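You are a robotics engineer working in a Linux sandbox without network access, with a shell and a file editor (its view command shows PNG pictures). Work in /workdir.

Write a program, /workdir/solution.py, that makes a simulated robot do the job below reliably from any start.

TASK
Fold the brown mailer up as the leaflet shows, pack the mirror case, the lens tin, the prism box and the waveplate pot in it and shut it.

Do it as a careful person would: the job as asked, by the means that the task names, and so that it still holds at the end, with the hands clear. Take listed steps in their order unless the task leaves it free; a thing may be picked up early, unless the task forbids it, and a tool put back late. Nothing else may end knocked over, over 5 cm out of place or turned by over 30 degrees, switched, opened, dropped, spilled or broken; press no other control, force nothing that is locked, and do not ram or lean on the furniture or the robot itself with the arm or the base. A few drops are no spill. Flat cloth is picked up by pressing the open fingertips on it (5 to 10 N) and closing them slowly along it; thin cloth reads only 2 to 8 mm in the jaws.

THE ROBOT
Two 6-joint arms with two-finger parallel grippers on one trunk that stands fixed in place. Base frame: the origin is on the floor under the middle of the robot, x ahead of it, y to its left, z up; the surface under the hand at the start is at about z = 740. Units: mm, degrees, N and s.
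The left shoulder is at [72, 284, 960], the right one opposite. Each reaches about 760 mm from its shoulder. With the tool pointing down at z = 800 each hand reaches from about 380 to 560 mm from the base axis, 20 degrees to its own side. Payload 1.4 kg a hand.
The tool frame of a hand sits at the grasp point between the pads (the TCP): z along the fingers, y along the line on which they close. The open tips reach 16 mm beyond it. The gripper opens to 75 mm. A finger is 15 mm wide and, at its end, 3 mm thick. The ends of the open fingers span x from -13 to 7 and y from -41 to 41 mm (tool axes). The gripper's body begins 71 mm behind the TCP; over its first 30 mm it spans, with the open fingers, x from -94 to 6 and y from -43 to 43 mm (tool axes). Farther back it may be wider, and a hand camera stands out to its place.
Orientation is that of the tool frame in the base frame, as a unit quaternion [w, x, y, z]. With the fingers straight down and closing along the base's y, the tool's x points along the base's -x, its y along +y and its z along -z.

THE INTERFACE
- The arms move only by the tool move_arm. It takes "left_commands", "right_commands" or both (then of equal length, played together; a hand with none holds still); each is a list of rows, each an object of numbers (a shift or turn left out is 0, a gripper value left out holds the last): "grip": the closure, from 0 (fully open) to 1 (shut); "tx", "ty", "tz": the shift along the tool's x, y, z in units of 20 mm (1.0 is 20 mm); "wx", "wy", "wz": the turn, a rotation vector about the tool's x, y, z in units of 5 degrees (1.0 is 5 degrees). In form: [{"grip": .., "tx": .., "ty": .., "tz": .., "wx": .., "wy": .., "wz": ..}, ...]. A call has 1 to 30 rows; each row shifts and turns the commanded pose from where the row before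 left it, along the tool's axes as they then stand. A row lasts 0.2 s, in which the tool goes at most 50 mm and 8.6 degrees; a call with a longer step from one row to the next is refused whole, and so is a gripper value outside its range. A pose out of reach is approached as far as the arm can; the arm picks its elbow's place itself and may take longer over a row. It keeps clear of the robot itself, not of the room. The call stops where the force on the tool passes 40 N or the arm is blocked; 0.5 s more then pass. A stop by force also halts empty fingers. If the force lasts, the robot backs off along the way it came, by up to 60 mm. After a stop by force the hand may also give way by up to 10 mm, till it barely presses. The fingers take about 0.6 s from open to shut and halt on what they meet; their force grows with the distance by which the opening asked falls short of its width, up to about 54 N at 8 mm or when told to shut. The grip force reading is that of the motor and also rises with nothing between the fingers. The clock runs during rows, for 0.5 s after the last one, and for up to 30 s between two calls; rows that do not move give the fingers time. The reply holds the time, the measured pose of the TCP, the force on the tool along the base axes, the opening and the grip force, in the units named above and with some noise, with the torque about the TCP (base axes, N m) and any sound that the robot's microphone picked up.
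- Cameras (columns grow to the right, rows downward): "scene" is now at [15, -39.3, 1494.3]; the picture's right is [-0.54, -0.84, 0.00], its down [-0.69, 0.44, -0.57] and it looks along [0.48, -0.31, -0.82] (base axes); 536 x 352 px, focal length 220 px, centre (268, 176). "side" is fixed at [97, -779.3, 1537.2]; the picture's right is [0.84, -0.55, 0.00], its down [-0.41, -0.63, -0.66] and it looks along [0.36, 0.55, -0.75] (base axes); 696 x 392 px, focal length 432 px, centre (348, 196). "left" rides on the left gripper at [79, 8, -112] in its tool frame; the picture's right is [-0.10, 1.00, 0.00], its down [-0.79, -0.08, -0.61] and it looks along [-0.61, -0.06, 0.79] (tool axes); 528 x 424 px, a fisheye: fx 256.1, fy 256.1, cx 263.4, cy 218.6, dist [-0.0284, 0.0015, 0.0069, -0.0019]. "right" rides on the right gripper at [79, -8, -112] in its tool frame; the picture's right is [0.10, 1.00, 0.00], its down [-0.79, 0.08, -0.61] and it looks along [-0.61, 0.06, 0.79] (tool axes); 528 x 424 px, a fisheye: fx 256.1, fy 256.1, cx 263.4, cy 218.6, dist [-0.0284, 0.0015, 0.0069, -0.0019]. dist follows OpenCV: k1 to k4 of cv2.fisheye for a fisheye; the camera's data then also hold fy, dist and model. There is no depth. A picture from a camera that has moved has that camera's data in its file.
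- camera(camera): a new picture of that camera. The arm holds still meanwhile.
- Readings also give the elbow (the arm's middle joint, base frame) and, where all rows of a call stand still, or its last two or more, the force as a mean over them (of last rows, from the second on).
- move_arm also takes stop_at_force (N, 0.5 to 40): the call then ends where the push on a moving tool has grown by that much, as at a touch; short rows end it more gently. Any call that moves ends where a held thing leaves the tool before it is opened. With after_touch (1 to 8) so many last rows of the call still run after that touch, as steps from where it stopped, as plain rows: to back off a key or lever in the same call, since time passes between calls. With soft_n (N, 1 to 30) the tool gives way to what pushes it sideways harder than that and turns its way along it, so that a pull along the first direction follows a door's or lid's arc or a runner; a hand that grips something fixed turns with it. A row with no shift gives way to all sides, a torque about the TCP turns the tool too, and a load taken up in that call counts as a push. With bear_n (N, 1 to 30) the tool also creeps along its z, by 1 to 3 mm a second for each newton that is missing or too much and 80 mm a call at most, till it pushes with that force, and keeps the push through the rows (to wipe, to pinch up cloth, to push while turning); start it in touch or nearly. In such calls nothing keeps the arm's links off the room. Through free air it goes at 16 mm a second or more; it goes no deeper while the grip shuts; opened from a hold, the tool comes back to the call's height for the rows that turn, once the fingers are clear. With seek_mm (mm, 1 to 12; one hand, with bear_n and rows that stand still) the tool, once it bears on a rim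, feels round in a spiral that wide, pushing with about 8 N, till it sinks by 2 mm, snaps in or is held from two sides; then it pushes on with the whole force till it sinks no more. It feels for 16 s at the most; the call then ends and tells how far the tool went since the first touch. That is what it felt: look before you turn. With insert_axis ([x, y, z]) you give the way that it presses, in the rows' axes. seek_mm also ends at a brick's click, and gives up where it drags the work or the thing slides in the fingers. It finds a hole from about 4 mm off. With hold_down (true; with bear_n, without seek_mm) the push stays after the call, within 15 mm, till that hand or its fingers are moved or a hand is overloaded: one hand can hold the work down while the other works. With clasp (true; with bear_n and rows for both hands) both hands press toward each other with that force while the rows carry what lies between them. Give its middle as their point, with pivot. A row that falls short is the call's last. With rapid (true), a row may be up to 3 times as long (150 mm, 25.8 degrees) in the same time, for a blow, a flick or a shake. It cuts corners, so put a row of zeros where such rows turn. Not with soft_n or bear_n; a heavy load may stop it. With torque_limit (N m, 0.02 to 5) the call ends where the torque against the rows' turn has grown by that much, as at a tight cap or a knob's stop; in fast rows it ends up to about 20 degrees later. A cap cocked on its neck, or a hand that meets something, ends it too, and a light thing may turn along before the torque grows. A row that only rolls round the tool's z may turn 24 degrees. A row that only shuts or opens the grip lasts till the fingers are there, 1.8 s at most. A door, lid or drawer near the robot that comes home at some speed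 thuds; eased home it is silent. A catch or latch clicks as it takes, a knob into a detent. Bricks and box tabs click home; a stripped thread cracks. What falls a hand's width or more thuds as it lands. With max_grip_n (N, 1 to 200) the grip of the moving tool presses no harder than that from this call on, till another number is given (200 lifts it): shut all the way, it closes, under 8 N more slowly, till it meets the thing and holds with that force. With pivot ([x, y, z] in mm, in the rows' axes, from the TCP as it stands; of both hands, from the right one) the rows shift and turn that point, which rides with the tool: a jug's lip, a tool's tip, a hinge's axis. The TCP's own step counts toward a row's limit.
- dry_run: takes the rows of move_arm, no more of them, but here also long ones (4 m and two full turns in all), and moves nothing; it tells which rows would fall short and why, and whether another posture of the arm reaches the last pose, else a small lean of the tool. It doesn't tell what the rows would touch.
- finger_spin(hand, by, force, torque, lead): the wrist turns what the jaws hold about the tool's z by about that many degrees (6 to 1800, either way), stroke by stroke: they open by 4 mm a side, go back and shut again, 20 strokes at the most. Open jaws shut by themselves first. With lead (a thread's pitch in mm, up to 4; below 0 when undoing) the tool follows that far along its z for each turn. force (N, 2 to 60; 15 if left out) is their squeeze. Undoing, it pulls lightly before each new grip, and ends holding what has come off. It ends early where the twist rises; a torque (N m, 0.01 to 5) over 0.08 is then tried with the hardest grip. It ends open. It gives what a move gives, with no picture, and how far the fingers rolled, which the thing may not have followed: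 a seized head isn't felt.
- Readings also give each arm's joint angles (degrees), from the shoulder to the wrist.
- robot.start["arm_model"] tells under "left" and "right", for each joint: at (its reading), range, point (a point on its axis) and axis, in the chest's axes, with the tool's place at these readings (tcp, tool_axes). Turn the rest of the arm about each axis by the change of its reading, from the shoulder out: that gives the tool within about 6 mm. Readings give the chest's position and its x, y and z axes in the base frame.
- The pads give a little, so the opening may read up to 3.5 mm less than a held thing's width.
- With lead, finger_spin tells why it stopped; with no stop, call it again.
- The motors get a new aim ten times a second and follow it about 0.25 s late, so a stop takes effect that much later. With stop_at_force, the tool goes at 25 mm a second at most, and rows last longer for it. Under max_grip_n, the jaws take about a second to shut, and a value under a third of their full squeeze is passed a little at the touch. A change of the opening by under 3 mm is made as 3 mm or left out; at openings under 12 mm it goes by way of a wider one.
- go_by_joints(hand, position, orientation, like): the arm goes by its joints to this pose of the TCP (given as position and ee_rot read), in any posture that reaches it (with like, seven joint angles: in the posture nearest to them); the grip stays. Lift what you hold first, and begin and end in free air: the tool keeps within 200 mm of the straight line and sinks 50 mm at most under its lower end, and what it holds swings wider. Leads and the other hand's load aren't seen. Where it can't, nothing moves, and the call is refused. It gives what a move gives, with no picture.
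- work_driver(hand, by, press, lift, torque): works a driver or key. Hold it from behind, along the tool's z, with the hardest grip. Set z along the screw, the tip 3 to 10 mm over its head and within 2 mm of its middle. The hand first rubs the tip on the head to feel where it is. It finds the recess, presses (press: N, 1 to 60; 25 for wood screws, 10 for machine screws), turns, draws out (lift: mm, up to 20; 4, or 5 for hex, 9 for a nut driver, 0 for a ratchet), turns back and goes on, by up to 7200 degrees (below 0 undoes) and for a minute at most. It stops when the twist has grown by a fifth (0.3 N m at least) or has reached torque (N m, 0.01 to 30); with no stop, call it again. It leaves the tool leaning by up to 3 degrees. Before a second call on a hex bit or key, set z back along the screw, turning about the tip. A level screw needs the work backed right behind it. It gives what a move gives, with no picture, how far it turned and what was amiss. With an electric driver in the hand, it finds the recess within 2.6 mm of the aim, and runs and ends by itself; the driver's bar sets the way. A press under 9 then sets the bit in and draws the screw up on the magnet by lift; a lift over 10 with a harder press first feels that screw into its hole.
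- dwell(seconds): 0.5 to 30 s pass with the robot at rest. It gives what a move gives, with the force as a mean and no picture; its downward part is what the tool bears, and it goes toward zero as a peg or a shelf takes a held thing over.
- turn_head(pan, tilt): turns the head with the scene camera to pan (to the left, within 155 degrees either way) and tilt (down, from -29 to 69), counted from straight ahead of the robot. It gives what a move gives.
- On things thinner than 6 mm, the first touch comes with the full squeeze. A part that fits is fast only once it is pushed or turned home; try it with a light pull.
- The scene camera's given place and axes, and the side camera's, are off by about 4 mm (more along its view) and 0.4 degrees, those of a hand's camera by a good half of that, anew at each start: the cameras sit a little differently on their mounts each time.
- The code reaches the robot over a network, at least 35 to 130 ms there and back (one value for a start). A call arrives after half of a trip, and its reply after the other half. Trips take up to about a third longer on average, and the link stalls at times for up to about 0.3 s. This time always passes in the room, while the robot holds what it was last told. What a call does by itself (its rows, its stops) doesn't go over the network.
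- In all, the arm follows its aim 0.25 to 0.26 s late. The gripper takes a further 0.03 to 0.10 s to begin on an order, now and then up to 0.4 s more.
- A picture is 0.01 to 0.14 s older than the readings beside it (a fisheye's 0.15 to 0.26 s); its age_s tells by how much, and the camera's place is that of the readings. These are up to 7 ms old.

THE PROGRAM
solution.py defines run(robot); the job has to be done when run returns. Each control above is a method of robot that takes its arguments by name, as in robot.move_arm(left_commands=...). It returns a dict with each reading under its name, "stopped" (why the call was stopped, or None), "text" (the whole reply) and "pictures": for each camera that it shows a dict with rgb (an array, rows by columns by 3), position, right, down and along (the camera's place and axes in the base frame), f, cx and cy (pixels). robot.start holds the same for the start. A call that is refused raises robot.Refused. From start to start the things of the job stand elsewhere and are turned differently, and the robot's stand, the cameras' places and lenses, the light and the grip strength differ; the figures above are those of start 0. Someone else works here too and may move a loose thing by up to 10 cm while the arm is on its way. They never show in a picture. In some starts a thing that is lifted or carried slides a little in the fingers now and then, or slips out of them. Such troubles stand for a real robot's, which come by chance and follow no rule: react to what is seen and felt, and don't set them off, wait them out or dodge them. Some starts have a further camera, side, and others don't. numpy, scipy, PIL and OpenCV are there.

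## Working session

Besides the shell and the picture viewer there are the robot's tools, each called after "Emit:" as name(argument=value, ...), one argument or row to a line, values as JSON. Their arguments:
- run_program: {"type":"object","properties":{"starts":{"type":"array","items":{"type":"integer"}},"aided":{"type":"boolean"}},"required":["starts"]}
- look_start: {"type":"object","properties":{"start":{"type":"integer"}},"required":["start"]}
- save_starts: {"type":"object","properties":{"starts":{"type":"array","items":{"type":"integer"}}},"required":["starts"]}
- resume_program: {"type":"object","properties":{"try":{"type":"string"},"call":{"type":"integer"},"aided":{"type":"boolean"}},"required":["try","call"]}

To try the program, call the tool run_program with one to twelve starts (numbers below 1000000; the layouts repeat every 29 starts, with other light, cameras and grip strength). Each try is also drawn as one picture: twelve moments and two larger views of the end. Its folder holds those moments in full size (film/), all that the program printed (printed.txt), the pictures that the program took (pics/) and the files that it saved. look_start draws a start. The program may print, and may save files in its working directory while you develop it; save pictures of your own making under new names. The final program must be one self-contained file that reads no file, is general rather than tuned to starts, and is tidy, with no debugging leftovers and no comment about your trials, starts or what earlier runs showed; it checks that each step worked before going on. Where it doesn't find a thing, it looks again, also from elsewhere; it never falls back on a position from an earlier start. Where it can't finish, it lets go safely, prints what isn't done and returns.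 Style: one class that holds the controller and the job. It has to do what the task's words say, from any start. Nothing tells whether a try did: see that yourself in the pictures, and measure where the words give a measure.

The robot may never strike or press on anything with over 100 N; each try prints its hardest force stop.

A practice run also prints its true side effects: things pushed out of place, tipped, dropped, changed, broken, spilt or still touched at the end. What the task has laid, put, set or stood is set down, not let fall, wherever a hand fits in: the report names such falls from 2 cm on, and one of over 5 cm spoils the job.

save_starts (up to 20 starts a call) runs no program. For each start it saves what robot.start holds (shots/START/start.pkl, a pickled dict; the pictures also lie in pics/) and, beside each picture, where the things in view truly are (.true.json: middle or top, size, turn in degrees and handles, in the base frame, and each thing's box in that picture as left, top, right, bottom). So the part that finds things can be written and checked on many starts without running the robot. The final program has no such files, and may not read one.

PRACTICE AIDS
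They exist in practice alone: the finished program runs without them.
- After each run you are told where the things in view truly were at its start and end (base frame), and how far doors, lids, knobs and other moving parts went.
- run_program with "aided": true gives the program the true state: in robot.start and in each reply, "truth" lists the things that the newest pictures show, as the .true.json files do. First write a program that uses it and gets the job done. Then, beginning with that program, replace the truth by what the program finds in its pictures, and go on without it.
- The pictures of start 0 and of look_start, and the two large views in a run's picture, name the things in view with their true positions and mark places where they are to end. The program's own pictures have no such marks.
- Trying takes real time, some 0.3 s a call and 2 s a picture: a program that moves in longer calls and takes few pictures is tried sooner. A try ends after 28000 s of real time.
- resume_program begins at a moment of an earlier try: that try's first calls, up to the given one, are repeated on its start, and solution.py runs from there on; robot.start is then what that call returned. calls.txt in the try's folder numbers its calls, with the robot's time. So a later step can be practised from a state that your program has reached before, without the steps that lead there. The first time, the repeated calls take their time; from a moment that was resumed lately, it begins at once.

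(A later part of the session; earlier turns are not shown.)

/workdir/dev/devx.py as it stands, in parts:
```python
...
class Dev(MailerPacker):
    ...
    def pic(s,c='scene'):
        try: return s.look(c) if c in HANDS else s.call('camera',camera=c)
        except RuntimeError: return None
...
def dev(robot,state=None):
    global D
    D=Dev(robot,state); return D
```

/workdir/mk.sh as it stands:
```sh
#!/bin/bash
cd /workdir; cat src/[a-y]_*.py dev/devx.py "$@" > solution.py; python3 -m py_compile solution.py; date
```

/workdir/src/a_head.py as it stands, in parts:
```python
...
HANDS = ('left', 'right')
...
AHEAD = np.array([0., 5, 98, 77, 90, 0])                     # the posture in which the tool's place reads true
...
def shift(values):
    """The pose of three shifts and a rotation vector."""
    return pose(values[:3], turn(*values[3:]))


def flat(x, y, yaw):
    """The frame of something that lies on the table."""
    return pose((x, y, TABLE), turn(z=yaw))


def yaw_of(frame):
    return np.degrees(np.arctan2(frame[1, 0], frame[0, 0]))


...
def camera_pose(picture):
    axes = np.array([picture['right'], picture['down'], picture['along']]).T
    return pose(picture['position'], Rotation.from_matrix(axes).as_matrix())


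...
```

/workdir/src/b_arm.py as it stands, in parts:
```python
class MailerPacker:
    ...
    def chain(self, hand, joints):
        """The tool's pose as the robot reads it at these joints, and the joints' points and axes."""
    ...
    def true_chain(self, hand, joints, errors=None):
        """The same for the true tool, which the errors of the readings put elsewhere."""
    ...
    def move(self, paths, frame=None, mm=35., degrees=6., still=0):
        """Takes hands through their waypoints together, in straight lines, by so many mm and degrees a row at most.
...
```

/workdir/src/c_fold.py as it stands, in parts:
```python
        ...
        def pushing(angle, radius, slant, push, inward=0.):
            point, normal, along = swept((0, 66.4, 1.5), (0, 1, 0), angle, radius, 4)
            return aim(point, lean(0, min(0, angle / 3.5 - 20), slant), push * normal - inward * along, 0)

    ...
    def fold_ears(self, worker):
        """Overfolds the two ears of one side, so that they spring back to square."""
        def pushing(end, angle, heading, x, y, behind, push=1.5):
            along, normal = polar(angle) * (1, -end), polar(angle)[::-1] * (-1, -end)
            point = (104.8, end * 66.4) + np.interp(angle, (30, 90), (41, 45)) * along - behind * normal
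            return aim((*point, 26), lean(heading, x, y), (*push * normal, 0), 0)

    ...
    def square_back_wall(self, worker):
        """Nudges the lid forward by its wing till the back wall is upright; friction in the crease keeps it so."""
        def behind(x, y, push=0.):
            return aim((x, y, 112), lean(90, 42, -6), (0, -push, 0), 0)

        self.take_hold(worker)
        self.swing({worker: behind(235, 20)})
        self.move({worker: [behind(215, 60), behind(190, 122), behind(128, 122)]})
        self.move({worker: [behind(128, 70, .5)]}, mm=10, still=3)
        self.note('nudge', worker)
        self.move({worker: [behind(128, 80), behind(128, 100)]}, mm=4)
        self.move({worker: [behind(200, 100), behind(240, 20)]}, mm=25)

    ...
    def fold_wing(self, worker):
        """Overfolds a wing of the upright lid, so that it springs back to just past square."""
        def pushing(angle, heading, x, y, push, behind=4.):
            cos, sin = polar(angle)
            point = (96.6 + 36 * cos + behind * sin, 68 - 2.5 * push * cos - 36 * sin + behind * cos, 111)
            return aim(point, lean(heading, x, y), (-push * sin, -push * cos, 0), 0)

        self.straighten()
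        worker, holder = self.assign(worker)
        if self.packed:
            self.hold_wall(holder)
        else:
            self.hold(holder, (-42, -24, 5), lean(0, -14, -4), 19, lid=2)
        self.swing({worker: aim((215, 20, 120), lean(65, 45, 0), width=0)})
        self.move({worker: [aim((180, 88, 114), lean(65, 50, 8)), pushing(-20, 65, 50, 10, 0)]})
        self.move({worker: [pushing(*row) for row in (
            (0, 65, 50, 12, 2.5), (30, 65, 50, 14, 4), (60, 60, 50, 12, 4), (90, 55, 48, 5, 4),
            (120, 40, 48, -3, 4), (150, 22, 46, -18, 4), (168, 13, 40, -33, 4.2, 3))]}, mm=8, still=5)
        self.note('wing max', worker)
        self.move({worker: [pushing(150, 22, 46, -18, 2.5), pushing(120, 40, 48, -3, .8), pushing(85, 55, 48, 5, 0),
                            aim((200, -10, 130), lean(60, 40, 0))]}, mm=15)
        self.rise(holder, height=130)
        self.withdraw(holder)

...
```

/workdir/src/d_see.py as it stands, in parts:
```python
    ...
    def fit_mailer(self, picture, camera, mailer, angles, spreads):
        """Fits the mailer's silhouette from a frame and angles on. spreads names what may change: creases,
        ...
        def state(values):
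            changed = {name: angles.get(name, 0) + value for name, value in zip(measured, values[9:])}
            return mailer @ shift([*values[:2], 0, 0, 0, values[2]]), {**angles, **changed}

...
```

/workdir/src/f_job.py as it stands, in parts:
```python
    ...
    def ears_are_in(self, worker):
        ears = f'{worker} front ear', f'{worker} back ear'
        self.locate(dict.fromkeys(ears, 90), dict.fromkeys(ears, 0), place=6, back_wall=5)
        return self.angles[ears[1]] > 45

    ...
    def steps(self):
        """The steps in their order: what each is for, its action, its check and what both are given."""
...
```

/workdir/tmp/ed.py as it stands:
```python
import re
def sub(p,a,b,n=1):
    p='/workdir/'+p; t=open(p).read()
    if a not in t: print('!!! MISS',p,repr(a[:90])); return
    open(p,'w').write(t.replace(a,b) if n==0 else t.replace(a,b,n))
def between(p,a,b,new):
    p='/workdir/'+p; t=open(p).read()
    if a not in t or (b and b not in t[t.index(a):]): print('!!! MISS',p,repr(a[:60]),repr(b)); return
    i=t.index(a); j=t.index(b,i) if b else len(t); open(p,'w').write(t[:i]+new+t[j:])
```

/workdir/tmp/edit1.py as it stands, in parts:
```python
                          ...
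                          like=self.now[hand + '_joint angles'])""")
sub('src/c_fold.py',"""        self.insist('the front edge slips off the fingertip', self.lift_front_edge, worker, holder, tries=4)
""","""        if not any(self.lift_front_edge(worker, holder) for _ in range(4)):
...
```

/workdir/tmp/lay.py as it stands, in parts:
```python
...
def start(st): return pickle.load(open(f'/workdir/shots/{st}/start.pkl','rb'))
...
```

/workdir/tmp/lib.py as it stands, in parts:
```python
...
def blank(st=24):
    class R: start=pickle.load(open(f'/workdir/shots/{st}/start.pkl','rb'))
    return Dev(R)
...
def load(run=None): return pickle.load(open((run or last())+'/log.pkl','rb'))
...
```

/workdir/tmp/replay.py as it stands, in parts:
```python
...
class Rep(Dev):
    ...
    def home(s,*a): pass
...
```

```bash
cd /workdir && cat runs/076_start108/printed.txt; sed -n 204,260p runs/076_start108/calls.txt | awk '{printf "%s:%s:%s ", $1,$2,$4} END {print ""}'; cat tmp/replay.py | head -30; sed -n 1,200p src/d_see.py
```

```text
Trying to fold the right ears in: the right hand cannot reach [ 519. -196.  803.]
Trying to fold the right ears in: the right hand cannot reach [ 514. -187.  803.]
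Stopped: I could not fold the right ears in. Not done: fold the right ears in; fold the left ears in; raise the left side; raise the right side; square the back wall; roll the right side in; roll the left side in; fold the right wing; fold the left wing; fold the tuck flap; pack the mirror case; pack the lens tin; pack the prism box; pack the waveplate pot; shut the lid
204:425.6:camera 205:428.8:move_arm 206:430.4:move_arm 207:434.2:move_arm 208:444.9:dwell 209:448.1:move_arm 210:449.9:move_arm 211:453.4:move_arm 212:464.0:dwell 213:466.6:move_arm 214:466.7:camera 215:470.5:move_arm 216:472.5:move_arm 217:473.9:move_arm 218:475.0:move_arm 219:476.2:move_arm 220:477.6:move_arm 221:478.6:move_arm 222:483.3:move_arm 223:484.1:go_by_joints 224:484.9:go_by_joints 225:485.0:camera 226:485.9:camera 227:490.7:move_arm 228:491.7:move_arm 229:493.5:move_arm 230:495.2:move_arm 231:495.3:camera 232:498.5:move_arm 233:500.1:move_arm 234:504.0:move_arm 235:514.6:dwell 236:517.9:move_arm 237:519.7:move_arm 238:523.1:move_arm 239:533.7:dwell 240:536.4:move_arm 241:536.5:camera 242:540.0:move_arm 243:542.0:move_arm 244:543.4:move_arm 245:544.4:move_arm 246:545.7:move_arm 247:547.1:move_arm 248:548.1:move_arm 249:553.0:move_arm 250:553.8:go_by_joints 251:554.7:go_by_joints 252:554.8:camera 253:556.6:move_arm 254:558.1:move_arm 255:559.2:move_arm 256:560.4:move_arm 257:561.8:move_arm 258:562.9:move_arm 259:564.1:move_arm 260:564.9:go_by_joints 
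"""rebuilds the calibration of an unlogged run from its pictures: RUN DEVRUN"""
exec(open('/workdir/tmp/lib.py').read())
import json
from PIL import Image
run,devrun=sys.argv[1:3]; L=load('/workdir/runs/'+devrun)
def pic(f):
    p=json.load(open(f[:-4]+'.json')); p['rgb']=np.array(Image.open(f).convert('RGB')); return p
files=sorted(glob.glob(f'/workdir/runs/{run}/pics/*.png'))[4:]
files=[f for f in files if not os.path.basename(f).startswith('000')]
E=[e for e in L if e['name']=='camera']
S=pickle.load(open(f'/workdir/runs/{devrun}/0.pkl','rb'))
class Rep(Dev):
    def call(s,name,**kw):
        if name!='camera': return {'stopped':None,'text':''}
        f=files[s.k]; e=E[s.k]; s.k+=1; c=kw['camera']; assert c in f,(c,f)
        p=pic(f); s.now=dict(e['now']); s.calls=e['call']
        for h in HANDS: s.resync(h)
        if c in HANDS:
            T=camera_pose(p)@inverse(e['reply']['pictures'][c]['mount']); x,y,z,w=Rotation.from_matrix(T[:3,:3]).as_quat()
            s.now[c+'_position']=T[:3,3]; s.now[c+'_ee_rot']=[w,x,y,z]; s.resync(c)
        return {'pictures':{c:p}}
    def swing(s,*a,**k): pass
    def home(s,*a): pass
s=blank(108%29); s.__class__=Rep; s.k=0; s.T={}
for h in HANDS: s.arms[h]=S['arms'][h]; s.arms[h].errors=ERROR_MEAN.copy()
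s.find_blank()
S1=pickle.load(open(f'/workdir/runs/{devrun}/1.pkl','rb')); s.things=S1['things']
s.k=[i for i,e in enumerate(E) if e['call']==110][0]; s.mailer=L[110]['mailer']; s.locate(place=25); s.calibrate(SECOND_VIEWS)
print('\n'.join(s.lines)); print([(v[0],v[1]) for v in s.views])
S6=pickle.load(open(f'/workdir/runs/{devrun}/5.pkl','rb'))

    # ------------------------------------------------------------------ the scene camera

    def glance(self, pan=0):
        """A picture from the scene camera, with the camera's true pose."""
        if pan != self.pan:
            self.call('turn_head', pan=pan, tilt=60)
            self.pan = pan
        picture = self.call('camera', camera='scene')['pictures']['scene']
        return picture, camera_pose(picture) @ shift(self.eye_error)

    def hidden(self, camera, low, shape, step):
        """The part of a top view of the table that the robot hides."""
        mask = np.zeros(shape, np.uint8)
        from_head = camera[2, 3] > TABLE + 500
        mask[:, :max(0, int(((cast(camera, TRUNK_EDGE) if from_head else TRUNK_EDGE)[0] - low[0]) / step))] = 1
        for hand in HANDS if from_head else ():
            for *point, radius in self.spheres(hand, self.read_joints(hand)):
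                scale = (camera[2, 3] - TABLE) / (camera[2, 3] - point[2])
                middle = ((cast(camera, np.array(point)) - low) / step).round().astype(int)
                cv2.circle(mask, middle.tolist(), int((radius + 12) * scale / step), 1, -1)
        return mask > 0

    def card_view(self, picture, camera, low, size, step):
        """A top view of how much each spot looks like brown card, and where it shows either card or table.

        Card in shade is less brown, so each spot is compared with the card next to it.
        """
        image = top_view(picture, camera, low, size, step)
        light = image.mean(-1)
        seen = (light > 12) & ~self.hidden(camera, low, light.shape, step)
        warmth = (image[..., 0] - image[..., 2]) / (image[..., 0] + image[..., 2])
        lit = seen & (light > .6 * np.percentile(light[seen], 70))
        rough = warmth - np.percentile(warmth[lit], 30)
        table = lit & ~grow(blur(rough, 4 / step) > .1, 12 / step) & (rough > -.1)
        local = [blur(values * table, 50 / step) / (blur(table, 50 / step) + 1e-6) for values in (warmth, light)]
        warmth -= local[0]
        usual = np.median(warmth[lit & (warmth > .1)])
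        smooth = blur(warmth, 2 / step)
        nearby = cv2.dilate(smooth * seen, np.ones((int(14 / step) | 1,) * 2))
        card = np.clip(warmth / np.clip(nearby, .5 * usual, usual), ~grow(smooth < .35 * usual, 6 / step), 1)
        for x, y, radius in self.clutter + [(*place[:2], 45) for place in self.things.values()]:
            rows, columns = np.ogrid[:len(seen), :len(seen[0])]
            seen &= np.hypot(low[0] + step * columns - x, low[1] + step * rows - y) > radius
        dark = blur(light, 2 / step) < .66 * local[1]
        if len(self.locked) == len(HANDS):     # the box's shaded walls are hardly browner than the table at their feet
            card[~dark & (smooth < .55 * usual) & grow(dark & (card > .6), 16 / step)] = 0
        return card, seen & ~grow(dark & ~grow(card > .6, 3 / step), 3 / step)

    @staticmethod
    def silhouette(camera, frame, angles, low, shape, step):
        """The mailer as the camera sees it against the table, in a top view."""
        mask = np.zeros((shape[0] * 3, shape[1] * 3), np.uint8)
        for corners in panel_corners(angles):
            fill(mask, (cast(camera, apply(frame, corners)) - low) / step * 3 + 1, 255)
        return cv2.resize(mask, shape[::-1], interpolation=cv2.INTER_AREA) / np.float32(255)

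    def search_mailer(self, picture, camera, angles, yaws):
        """The mailer's rough frame, anywhere on the table, at one of these yaws."""
        low, step = np.array([-200., -900.]), 6.
        card, seen = self.card_view(picture, camera, low, (1300, 1800), step)
        evidence, middle, best = ((2 * card - 1) * seen).astype(np.float32), apply(self.mailer, MIDDLE)[:2], []
        for yaw in yaws:
            frame = flat(*middle, yaw) @ pose(np.negative(MIDDLE))
            template = self.silhouette(camera, frame, angles, middle - 390, (130, 130), step)
            _, score, _, corner = cv2.minMaxLoc(cv2.matchTemplate(evidence, template, cv2.TM_CCORR))
            best.append((score, *(frame[:2, 3] + low + np.multiply(corner, step) + 390 - middle), yaw))
        return flat(*max(best)[1:])

    def fit_mailer(self, picture, camera, mailer, angles, spreads):
        """Fits the mailer's silhouette from a frame and angles on. spreads names what may change: creases,
        'place' or the 'camera'. The result tells how much of the outline agrees with the card that is seen.
        """
        step, low = 2., mailer[:2, 3] + 40 * mailer[:2, 1] - 380
        card, seen = self.card_view(picture, camera, low, (760, 760), step)
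        surely = np.clip((card - .35) / .55, 0, 1)     # the card casts a warm glow on the table next to it
        measured = [name for name in spreads if name in PANELS]
        spread = np.r_[np.full(3, spreads.get('place', 0.)), spreads.get('camera', 0.) * np.r_[4, 4, 6, .4, .4, .4],
                       [spreads[name] for name in measured], 1]
        nudges = np.r_[1, 1, .4, 1, 1, 3, .08, .08, .3,
                       [.4 if name in ('back wall', 'lid') else 1.5 for name in measured], 0]
        free = np.flatnonzero(spread)

        def state(values):
            changed = {name: angles.get(name, 0) + value for name, value in zip(measured, values[9:])}
            return mailer @ shift([*values[:2], 0, 0, 0, values[2]]), {**angles, **changed}

        def drawn(values):
            frame, folds = state(values)
            return self.silhouette(camera, inverse(camera @ shift(values[3:9]) @ inverse(camera)) @ frame, folds,
                                   low, card.shape, step)

        def missed(values, sigma):
            model = drawn(values)
            edge = np.hypot(*np.gradient(blur(model, 1), step))
            return model, edge, blur((surely - blur(model, 1) - values[-1] * edge) * seen, sigma)

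        def cost(values, miss, limit):
            return limit ** 2 * np.arctan((miss / limit) ** 2).sum() + ((values[free] / spread[free]) ** 2).sum()

        values = np.zeros(len(spread))
        for sigma, limit in [(8, 1), (8, 1), (5, .5), (5, .5), (3, .3), (2, .3), (1.5, .2), (1, .2), (1, .2)]:
            model, edge, miss = missed(values, sigma)
            changes = [(drawn(values + nudges * (np.arange(len(values)) == i)) - model) / nudges[i] for i in free[:-1]]
            slopes = np.array([blur(blur(change, 1) * seen, sigma) for change in changes] + [blur(edge * seen, sigma)])
            slopes, prior = slopes.reshape(len(free), -1), 1 / spread[free] ** 2
            weighted = slopes / (1 + (miss.ravel() / limit) ** 4)
            stride = np.zeros(len(values))
            stride[free] = np.linalg.solve(weighted @ slopes.T + np.diag(prior),
                                           weighted @ miss.ravel() - prior * values[free])
            values = min((values + share * stride for share in (0, .3, 1, 1.8)),
                         key=lambda tried: cost(tried, missed(tried, sigma)[2], limit))
        model = drawn(values) > .5
        wrong = (model != (card > .5)) & seen
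        rim = grow(model, 5) & grow(~model, 5) & seen
        return SimpleNamespace(state=state(values), eye=values[3:9], agrees=1 - wrong[rim].mean(),
                               wrong=wrong.sum() + 6 * ((values[9:-1] / spread[9:-1]) ** 2).sum())

    def locate(self, *outcomes, hand=None, **spreads):
        """Finds the mailer again, with the scene camera or a hand's, and tells whether it lies where it did.

        The outcomes are sets of angles that its creases may have by now. The spreads name the
        creases to be measured, with how many degrees they may be off those.
        """
        spreads = {'place': 10, **creases(**spreads)}
        guesses = [{**self.angles, **outcome} for outcome in outcomes or [{}]]
        for pan in (0, 0, 25, -25):
            picture, camera = self.look(hand) if hand else self.glance(pan)
            fits = [self.fit_mailer(picture, camera, self.mailer, angles, spreads) for angles in guesses]
            if max(fit.agrees for fit in fits) < .86:
                yaws = yaw_of(self.mailer) + np.arange(-40, 41, 4)
                for angles in guesses:
                    rough = self.search_mailer(picture, camera, angles, yaws)
                    fits.append(self.fit_mailer(picture, camera, rough, angles, spreads))
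            fit = min(fits, key=lambda fit: fit.wrong)
            self.report(fits, fit, spreads)
            if fit.agrees > .7:
                change = inverse(self.mailer) @ fit.state[0]
                self.mailer, self.angles = fit.state
                return np.hypot(*change[:2, 3]) < 14 and abs(yaw_of(change)) < 5
        raise RuntimeError('the mailer is not to be seen as it should be')

    def survey(self):
        """Finds the flat blank, and what else on the table looks like card."""
        self.home()
        picture, camera = self.glance()
        self.mailer = self.search_mailer(picture, camera, {}, range(0, 360, 4))
        self.locate(place=20)
        card, seen = self.card_view(picture, camera, MAP_LOW, MAP_SIZE, MAP_STEP)
        blank = grow(self.silhouette(camera, self.mailer, {}, MAP_LOW, card.shape, MAP_STEP) > 0, 12 / MAP_STEP)
        count, patches = cv2.connectedComponents(((card > .5) & seen & ~blank).astype(np.uint8))
        for patch in range(1, count):
            (x, y), radius = cv2.minEnclosingCircle(np.argwhere(patches == patch)[:, ::-1].astype(np.float32))
            x, y = MAP_LOW + MAP_STEP * np.array([x, y])
            if x > 600 and abs(y) < 450 and radius > 3:
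                self.clutter.append((x, y, MAP_STEP * radius + 8))
```

```bash
cd /workdir && cat > tmp/e1.py <<'EOF'
exec(open('/workdir/tmp/ed.py').read())
sub('src/c_fold.py',"self.move({worker: [behind(215, 60), behind(190, 122), behind(128, 122)]})","self.move({worker: [behind(215, 60), behind(190, 122), behind(128, 122)]}, mm=20)")
sub('src/c_fold.py',"pushing(-20, 65, 50, 10, 0)]})","pushing(-20, 65, 50, 10, 0)]}, mm=18, degrees=4)")
EOF
python3 tmp/e1.py
cat > tmp/q2.py <<'EOF'
exec(open('/workdir/tmp/lib.py').read())
R={}
for run in sorted(glob.glob('/workdir/runs/0[67]*')):
    for k in range(5,20):
        f=f'{run}/{k}.pkl'
        if os.path.exists(f) and int(os.path.basename(run)[:3])>=68:
            M=pickle.load(open(f,'rb'))['mailer']; R.setdefault(k,[]).append([M[0,3],M[1,3],yaw_of(M)])
for k,v in R.items(): v=np.array(v); print(k,len(v),np.percentile(v,[0,50,100],axis=0).T.round().tolist())
EOF
python3 tmp/q2.py
cat > tmp/q3.py <<'EOF'
"""which steps reach with the box off its place"""
src=open('/workdir/tmp/dry.py').read().split('for first in HANDS:')[0]; exec(src)
class Off(Dry):
    def lies_at(s,*a): return True
    def remark(s,c,o): pass
for e in (-6,0,6):
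 for lie in ((405,0,-90),(400,12,-85),(395,15,-83),(395,0,-86),(365,0,-90),(370,12,-85),(370,-12,-95),(385,22,-90),(385,-22,-90)):
    class R: start=pickle.load(open('/workdir/shots/24/start.pkl','rb'))
    bad=[]
    for k in (6,8,9,10,11,13,15,20):
      for first in ('right',):
        s=Off(R); s.tight={}; s.first=first; s.mailer=flat(*lie); s.angles={'back wall':85,'front wall':90}
        for h,a in s.arms.items(): a.errors[3]=e; a.errors[16:]=-(s.true_chain(h,AHEAD)[0]-s.chain(h,AHEAD)[0])[:3,3]
        s.home(); st=s.steps()[k]
        try: st[1](*st[3:])
        except RuntimeError as x:
            import traceback; bad.append((k,[f.lineno for f in traceback.extract_tb(x.__traceback__) if f.name not in('move','swing','<module>')]))
        t=[(k,kk[1],v[0]) for kk,v in s.tight.items() if kk[3]=='trunk' and v[0]<3]
        bad+=t
    print(e,lie,bad,flush=True)
EOF
python3 tmp/q3.py
```

```text
5 39 [[385.0, 396.0, 409.0], [-50.0, 34.0, 47.0], [-172.0, -164.0, -4.0]]
6 38 [[384.0, 390.0, 395.0], [-6.0, 0.0, 7.0], [-91.0, -90.0, -89.0]]
7 38 [[383.0, 389.0, 396.0], [-6.0, 0.0, 8.0], [-91.0, -90.0, -89.0]]
8 37 [[390.0, 394.0, 402.0], [-6.0, -1.0, 7.0], [-92.0, -90.0, -88.0]]
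9 37 [[391.0, 399.0, 409.0], [-10.0, -2.0, 7.0], [-92.0, -90.0, -88.0]]
10 37 [[390.0, 398.0, 407.0], [-10.0, -1.0, 8.0], [-92.0, -90.0, -88.0]]
11 37 [[391.0, 398.0, 404.0], [-10.0, -2.0, 9.0], [-92.0, -90.0, -88.0]]
12 37 [[388.0, 396.0, 405.0], [-12.0, -2.0, 7.0], [-93.0, -90.0, -86.0]]
13 37 [[377.0, 382.0, 388.0], [-2.0, 0.0, 3.0], [-91.0, -90.0, -88.0]]
14 37 [[373.0, 382.0, 388.0], [-2.0, 0.0, 3.0], [-91.0, -90.0, -87.0]]
15 37 [[366.0, 382.0, 387.0], [-7.0, 0.0, 25.0], [-97.0, -90.0, -87.0]]
16 37 [[374.0, 382.0, 387.0], [-6.0, 0.0, 3.0], [-94.0, -90.0, -87.0]]
17 37 [[372.0, 382.0, 387.0], [-2.0, 0.0, 4.0], [-94.0, -90.0, -87.0]]
18 37 [[373.0, 383.0, 389.0], [-3.0, -0.0, 3.0], [-94.0, -89.0, -87.0]]
19 37 [[372.0, 383.0, 389.0], [-3.0, -0.0, 3.0], [-94.0, -90.0, -88.0]]Traceback (most recent call last):
  File "/workdir/tmp/q3.py", line 15, in <module>
    try: st[1](*st[3:])
         ~~~~~^^^^^^^^^
  File "<string>", line 1103, in shut_lid
KeyError: 'lid'
```

```bash
cd /workdir && sed -i "s/s.angles={'back wall':85,'front wall':90}/s.angles={'back wall':85,'front wall':90,'lid':0}/" tmp/q3.py && time python3 tmp/q3.py
```

```text
-6 (405, 0, -90) []
-6 (400, 12, -85) [(13, [1058])]
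-6 (395, 15, -83) [(13, [1058])]
-6 (395, 0, -86) []
-6 (365, 0, -90) []
-6 (370, 12, -85) []
-6 (370, -12, -95) []
-6 (385, 22, -90) []
-6 (385, -22, -90) []
0 (405, 0, -90) []
0 (400, 12, -85) []
0 (395, 15, -83) []
0 (395, 0, -86) []
0 (365, 0, -90) []
0 (370, 12, -85) []
0 (370, -12, -95) []
0 (385, 22, -90) []
0 (385, -22, -90) []
6 (405, 0, -90) []
6 (400, 12, -85) []
6 (395, 15, -83) []
6 (395, 0, -86) []
6 (365, 0, -90) [(11, 1020, -3)]
6 (370, 12, -85) []
6 (370, -12, -95) [(11, 1020, -6)]
6 (385, 22, -90) []
6 (385, -22, -90) []
real	1m8.401s
user	1m8.284s
sys	0m0.256s
```

```bash
cd /workdir && cat > tmp/q2.py <<'EOF'
exec(open('/workdir/tmp/lib.py').read())
from multiprocessing import Pool
def one(run):
    L=load(run); s=blank(int(run.split('start')[1])%29); o=[]
    for e in L:
        for M,A,eye,sp,res in e.get('fits',[]):
            if sp=={'place':6,'back wall':5}:
                s.now=e['now']; s.things=e['things']; s.clutter=e['clutter']; s.mailer=M; s.eye_error=eye
                for h in HANDS: s.arms[h].errors=e['errors'][h]
                p=e['reply']['pictures']['scene']; cam=camera_pose(p)@shift(eye)
                hand=[h for h in HANDS if res[1].get(h+' back ear',0)!=A.get(h+' back ear',0)]
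                if not hand: continue
                h=hand[0]; ears=(h+' front ear',h+' back ear')
                F=[s.fit_mailer(p,cam,M,{**A,**dict(zip(ears,a))},sp) for a in ((90,90),(90,20),(90,0),(0,0),(0,90))]
                o.append(f"{os.path.basename(run)} {h} {[int(f.wrong) for f in F]} yaw {[round(yaw_of(f.state[0]),1) for f in F]} true {e['T']['brown mailer']['yaw']}")
    return o
runs=sorted(glob.glob('/workdir/runs/07[458]*'))
with Pool(4) as P:
    for o in P.map(one,[r for r in runs if os.path.exists(r+'/log.pkl')]): print('\n'.join(o))
EOF
OMP_NUM_THREADS=1 python3 tmp/q2.py
```

```text
074_start54 right [468, 1035, 1169, 1169, 468] yaw [np.float64(-90.0), np.float64(-90.0), np.float64(-90.0), np.float64(-90.0), np.float64(-90.0)] true -90.0
074_start54 left [450, 974, 1115, 1115, 450] yaw [np.float64(-90.1), np.float64(-90.0), np.float64(-90.0), np.float64(-90.0), np.float64(-90.1)] true -90.0
074_start55 left [482, 1035, 1188, 1188, 482] yaw [np.float64(-90.2), np.float64(-90.1), np.float64(-90.1), np.float64(-90.1), np.float64(-90.2)] true -90.0
074_start55 right [415, 990, 1123, 1123, 415] yaw [np.float64(-90.3), np.float64(-90.3), np.float64(-90.3), np.float64(-90.3), np.float64(-90.3)] true -91.0
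074_start56 right [654, 1175, 1320, 1320, 654] yaw [np.float64(-90.0), np.float64(-90.1), np.float64(-90.1), np.float64(-90.1), np.float64(-90.0)] true -90.0
074_start56 left [652, 1120, 1292, 1292, 652] yaw [np.float64(-89.9), np.float64(-89.8), np.float64(-89.8), np.float64(-89.8), np.float64(-89.9)] true -90.0
074_start57 left [607, 1023, 1144, 1144, 607] yaw [np.float64(-89.8), np.float64(-89.7), np.float64(-89.8), np.float64(-89.8), np.float64(-89.8)] true -90.0
074_start57 right [497, 1026, 1169, 1169, 497] yaw [np.float64(-89.9), np.float64(-89.8), np.float64(-89.8), np.float64(-89.8), np.float64(-89.9)] true -90.0
074_start58 right [465, 1028, 1161, 1161, 465] yaw [np.float64(-90.1), np.float64(-90.2), np.float64(-90.1), np.float64(-90.1), np.float64(-90.1)] true -90.0
074_start58 left [386, 929, 1071, 1071, 386] yaw [np.float64(-90.1), np.float64(-90.0), np.float64(-90.0), np.float64(-90.0), np.float64(-90.1)] true -90.0
074_start60 left [799, 1297, 1437, 1437, 799] yaw [np.float64(-89.6), np.float64(-89.6), np.float64(-89.6), np.float64(-89.6), np.float64(-89.6)] true -90.0
074_start60 right [458, 1024, 1156, 1161, 458] yaw [np.float64(-89.8), np.float64(-89.8), np.float64(-89.8), np.float64(-89.8), np.float64(-89.8)] true -90.0
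074_start61 right [757, 1269, 1413, 1413, 757] yaw [np.float64(-90.8), np.float64(-90.8), np.float64(-90.8), np.float64(-90.8), np.float64(-90.8)] true -91.0
074_start61 left [583, 1121, 1247, 1247, 583] yaw [np.float64(-90.6), np.float64(-90.6), np.float64(-90.6), np.float64(-90.6), np.float64(-90.6)] true -91.0
074_start62 left [515, 1065, 1206, 1206, 515] yaw [np.float64(-89.6), np.float64(-89.6), np.float64(-89.6), np.float64(-89.6), np.float64(-89.6)] true -90.0
074_start62 right [487, 978, 1115, 1115, 487] yaw [np.float64(-89.8), np.float64(-89.8), np.float64(-89.7), np.float64(-89.7), np.float64(-89.8)] true -90.0
074_start65 left [426, 956, 1087, 1087, 426] yaw [np.float64(-89.6), np.float64(-89.7), np.float64(-89.6), np.float64(-89.6), np.float64(-89.6)] true -90.0
074_start65 right [327, 896, 1052, 1052, 327] yaw [np.float64(-89.6), np.float64(-89.6), np.float64(-89.6), np.float64(-89.6), np.float64(-89.6)] true -90.0
074_start66 right [607, 1112, 1267, 1267, 607] yaw [np.float64(-89.9), np.float64(-90.0), np.float64(-89.9), np.float64(-89.9), np.float64(-89.9)] true -90.0
074_start66 left [747, 1270, 1367, 1367, 747] yaw [np.float64(-89.9), np.float64(-89.9), np.float64(-89.9), np.float64(-89.9), np.float64(-89.9)] true -90.0
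075_start30 left [472, 1002, 1151, 1151, 472] yaw [np.float64(-89.9), np.float64(-89.8), np.float64(-89.9), np.float64(-89.9), np.float64(-89.9)] true -90.0
075_start30 right [377, 878, 1019, 1019, 377] yaw [np.float64(-90.2), np.float64(-90.3), np.float64(-90.3), np.float64(-90.3), np.float64(-90.2)] true -90.0
075_start34 left [1108, 1661, 1804, 1804, 1108] yaw [np.float64(-90.1), np.float64(-89.9), np.float64(-90.0), np.float64(-90.0), np.float64(-90.1)] true -90.0
075_start34 right [638, 1216, 1345, 1345, 638] yaw [np.float64(-90.2), np.float64(-90.3), np.float64(-90.3), np.float64(-90.3), np.float64(-90.2)] true -90.0
075_start35 right [535, 1097, 1241, 1241, 535] yaw [np.float64(-90.1), np.float64(-90.1), np.float64(-90.1), np.float64(-90.1), np.float64(-90.1)] true -90.0
075_start35 left [605, 1118, 1250, 1250, 605] yaw [np.float64(-90.1), np.float64(-90.0), np.float64(-90.0), np.float64(-90.0), np.float64(-90.1)] true -90.0
075_start38 right [356, 930, 1095, 1095, 356] yaw [np.float64(-89.8), np.float64(-89.9), np.float64(-90.0), np.float64(-90.0), np.float64(-89.8)] true -90.0
075_start38 left [338, 911, 1059, 1059, 338] yaw [np.float64(-89.9), np.float64(-89.8), np.float64(-89.9), np.float64(-89.9), np.float64(-89.9)] true -90.0
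075_start39 right [722, 1285, 1422, 1422, 722] yaw [np.float64(-90.1), np.float64(-90.2), np.float64(-90.1), np.float64(-90.1), np.float64(-90.1)] true -90.0
075_start39 left [676, 1196, 1331, 1331, 676] yaw [np.float64(-90.3), np.float64(-90.3), np.float64(-90.3), np.float64(-90.3), np.float64(-90.3)] true -91.0
075_start40 left [568, 1076, 1215, 1215, 568] yaw [np.float64(-89.6), np.float64(-89.6), np.float64(-89.6), np.float64(-89.6), np.float64(-89.6)] true -90.0
075_start40 right [394, 925, 1064, 1064, 394] yaw [np.float64(-89.8), np.float64(-89.9), np.float64(-89.9), np.float64(-89.9), np.float64(-89.8)] true -90.0
075_start41 right [503, 1072, 1195, 1195, 503] yaw [np.float64(-90.2), np.float64(-90.3), np.float64(-90.2), np.float64(-90.2), np.float64(-90.2)] true -90.0
075_start41 left [385, 885, 1025, 1025, 385] yaw [np.float64(-90.2), np.float64(-90.0), np.float64(-90.0), np.float64(-90.0), np.float64(-90.2)] true -90.0
075_start42 left [680, 1145, 1292, 1292, 680] yaw [np.float64(-90.1), np.float64(-90.0), np.float64(-90.1), np.float64(-90.1), np.float64(-90.1)] true -90.0
075_start42 right [580, 1097, 1216, 1216, 580] yaw [np.float64(-90.5), np.float64(-90.5), np.float64(-90.5), np.float64(-90.5), np.float64(-90.5)] true -90.0
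078_start108 right [1300, 745, 844, 844, 1300] yaw [np.float64(-90.4), np.float64(-90.4), np.float64(-90.5), np.float64(-90.5), np.float64(-90.4)] true -90.0
```

```bash
cd /workdir && cat > dev/x1.py <<'EOF'
def job(robot):
    s=dev(robot,'state/x108')
    s.fold_ears('right'); s.pic('side'); s.ears_are_in('right')
    s.fold_ears('left'); s.pic('side'); s.ears_are_in('left')
EOF
./mk.sh dev/x1.py; python3 tmp/dry.py | tail -5
```

```text
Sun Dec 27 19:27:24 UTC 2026
    170 hold swing left risk 1.0 ends [101.   4.]
left time 5 236
    170 hold swing left risk 0.9 ends [105.   4.]
right time 4 236
   ('shut_lid', 1107, 'left', 4) [0.0, 81.0, 81.0] self.swing({worker: aim((200, 60, 280), lean(150, 40, 0), width=75)})
```

Emit:
resume_program(
  try="076_start108",
  call=204,
  aided=true,
)

```text
start 108: the program ran to its end; ended at 532 s after 32 calls; force stops 0; side effects: wj mailer front is still touched; picture: runs/080_start108/film.png
truly, at the start (base frame, mm): brown mailer middle [408.0, -152.0, 741.0], turned -72.0 degrees; mirror case middle [411.0, 222.0, 749.0], turned 22.0 degrees; brown mailer inside top [412.0, -151.0, 743.0], turned -72.0 degrees; lens tin middle [597.0, 184.0, 749.0], turned 139.0 degrees; prism box middle [395.0, -542.0, 749.0], turned -140.0 degrees; waveplate pot middle [651.0, -539.0, 749.0], turned 104.0 degrees; brown mailer left front ear middle [275.0, -52.0, 741.0], turned to -0.0 degrees (shut 90.0, open 0.0); brown mailer left wall top middle [356.0, 15.0, 741.0], turned to 0.0 degrees (shut 90.0, open 0.0); brown mailer left inner wall middle [345.0, 48.0, 741.0], turned to 0.0 degrees (shut 90.0, open 0.0); brown mailer left outer wall middle [366.0, -18.0, 741.0], turned to 0.0 degrees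 (shut 90.0, open 0.0); brown mailer right front ear middle [357.0, -310.0, 741.0], turned to -0.0 degrees (shut 90.0, open 0.0); brown mailer left back ear middle [460.0, 6.0, 741.0], turned to 0.0 degrees (shut 90.0, open 0.0); brown mailer front wall middle [315.0, -181.0, 741.0], turned to 0.0 degrees (shut 90.0, open 0.0); brown mailer right outer wall middle [450.0, -285.0, 741.0], turned to 0.0 degrees (shut 90.0, open 0.0); brown mailer right wall top middle [461.0, -319.0, 741.0], turned to 0.0 degrees (shut 90.0, open 0.0); brown mailer right inner wall middle [471.0, -351.0, 741.0], turned to 0.0 degrees (shut 90.0, open 0.0)
truly, at the end (base frame, mm): brown mailer middle [394.0, -1.0, 742.0], turned -90.0 degrees; mirror case middle [400.0, 428.0, 749.0], turned 21.0 degrees; brown mailer inside top [398.0, -1.0, 743.0], turned -90.0 degrees; lens tin middle [491.0, 407.0, 749.0], turned 165.0 degrees; prism box middle [395.0, -542.0, 749.0], turned -140.0 degrees; waveplate pot middle [487.0, -472.0, 749.0], turned 104.0 degrees; brown mailer right front ear middle [357.0, -106.0, 772.0], turned to 90.1 degrees (shut 90.0, open 0.0); brown mailer front wall middle [327.0, -1.0, 773.0], turned to 89.2 degrees (shut 90.0, open 0.0); brown mailer right outer wall middle [394.0, -141.0, 742.0], turned to 0.2 degrees (shut 90.0, open 0.0); brown mailer right back ear middle [439.0, -108.0, 779.0], turned to 86.0 degrees (shut 90.0, open 0.0); brown mailer right wall top middle [394.0, -176.0, 742.0], turned to -0.0 degrees (shut 90.0, open 0.0); brown mailer left inner wall middle [394.0, 208.0, 742.0], turned to -0.4 degrees (shut 90.0, open 0.0); brown mailer left wall top middle [394.0, 174.0, 742.0], turned to -0.3 degrees (shut 90.0, open 0.0); brown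 mailer left front ear middle [357.0, 103.0, 772.0], turned to 91.7 degrees (shut 90.0, open 0.0); brown mailer left outer wall middle [394.0, 139.0, 742.0], turned to 0.4 degrees (shut 90.0, open 0.0); brown mailer left lid wing middle [492.0, 120.0, 867.0], turned to 0.1 degrees (shut 90.0, open 0.0)
truly, parts that move: brown mailer left front ear turns from 90 (shut) to 0 (open) degrees: -0 at the start, -9.1 to 153.8 on the way, 91.7 at the end; brown mailer left wall top turns from 90 (shut) to 0 (open) degrees: 0 at the start, -0.4 to 0 on the way, -0.3 at the end; brown mailer left inner wall turns from 90 (shut) to 0 (open) degrees: 0 at the start, -0.5 to 0 on the way, -0.4 at the end; brown mailer left outer wall turns from 90 (shut) to 0 (open) degrees: 0 at the start, 0 to 0.5 on the way, 0.4 at the end; brown mailer right front ear turns from 90 (shut) to 0 (open) degrees: -0 at the start, -9.1 to 151.5 on the way, 90.1 at the end; brown mailer left back ear turns from 90 (shut) to 0 (open) degrees: 0 at the start, -5.9 to 145.2 on the way, 86.3 at the end; brown mailer front wall turns from 90 (shut) to 0 (open) degrees: 0 at the start, 0 to 89.6 on the way, 89.2 at the end; brown mailer right outer wall turns from 90 (shut) to 0 (open) degrees: 0 at the start, 0 to 0.2 on the way, 0.2 at the end
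DONE 236
```

```bash
cd /workdir && cp -r src old/src_081 && ./mk.sh dev/full.py && cat dev/full.py
```

```text
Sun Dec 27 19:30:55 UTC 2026
def job(robot):
    dev(robot).go()
```

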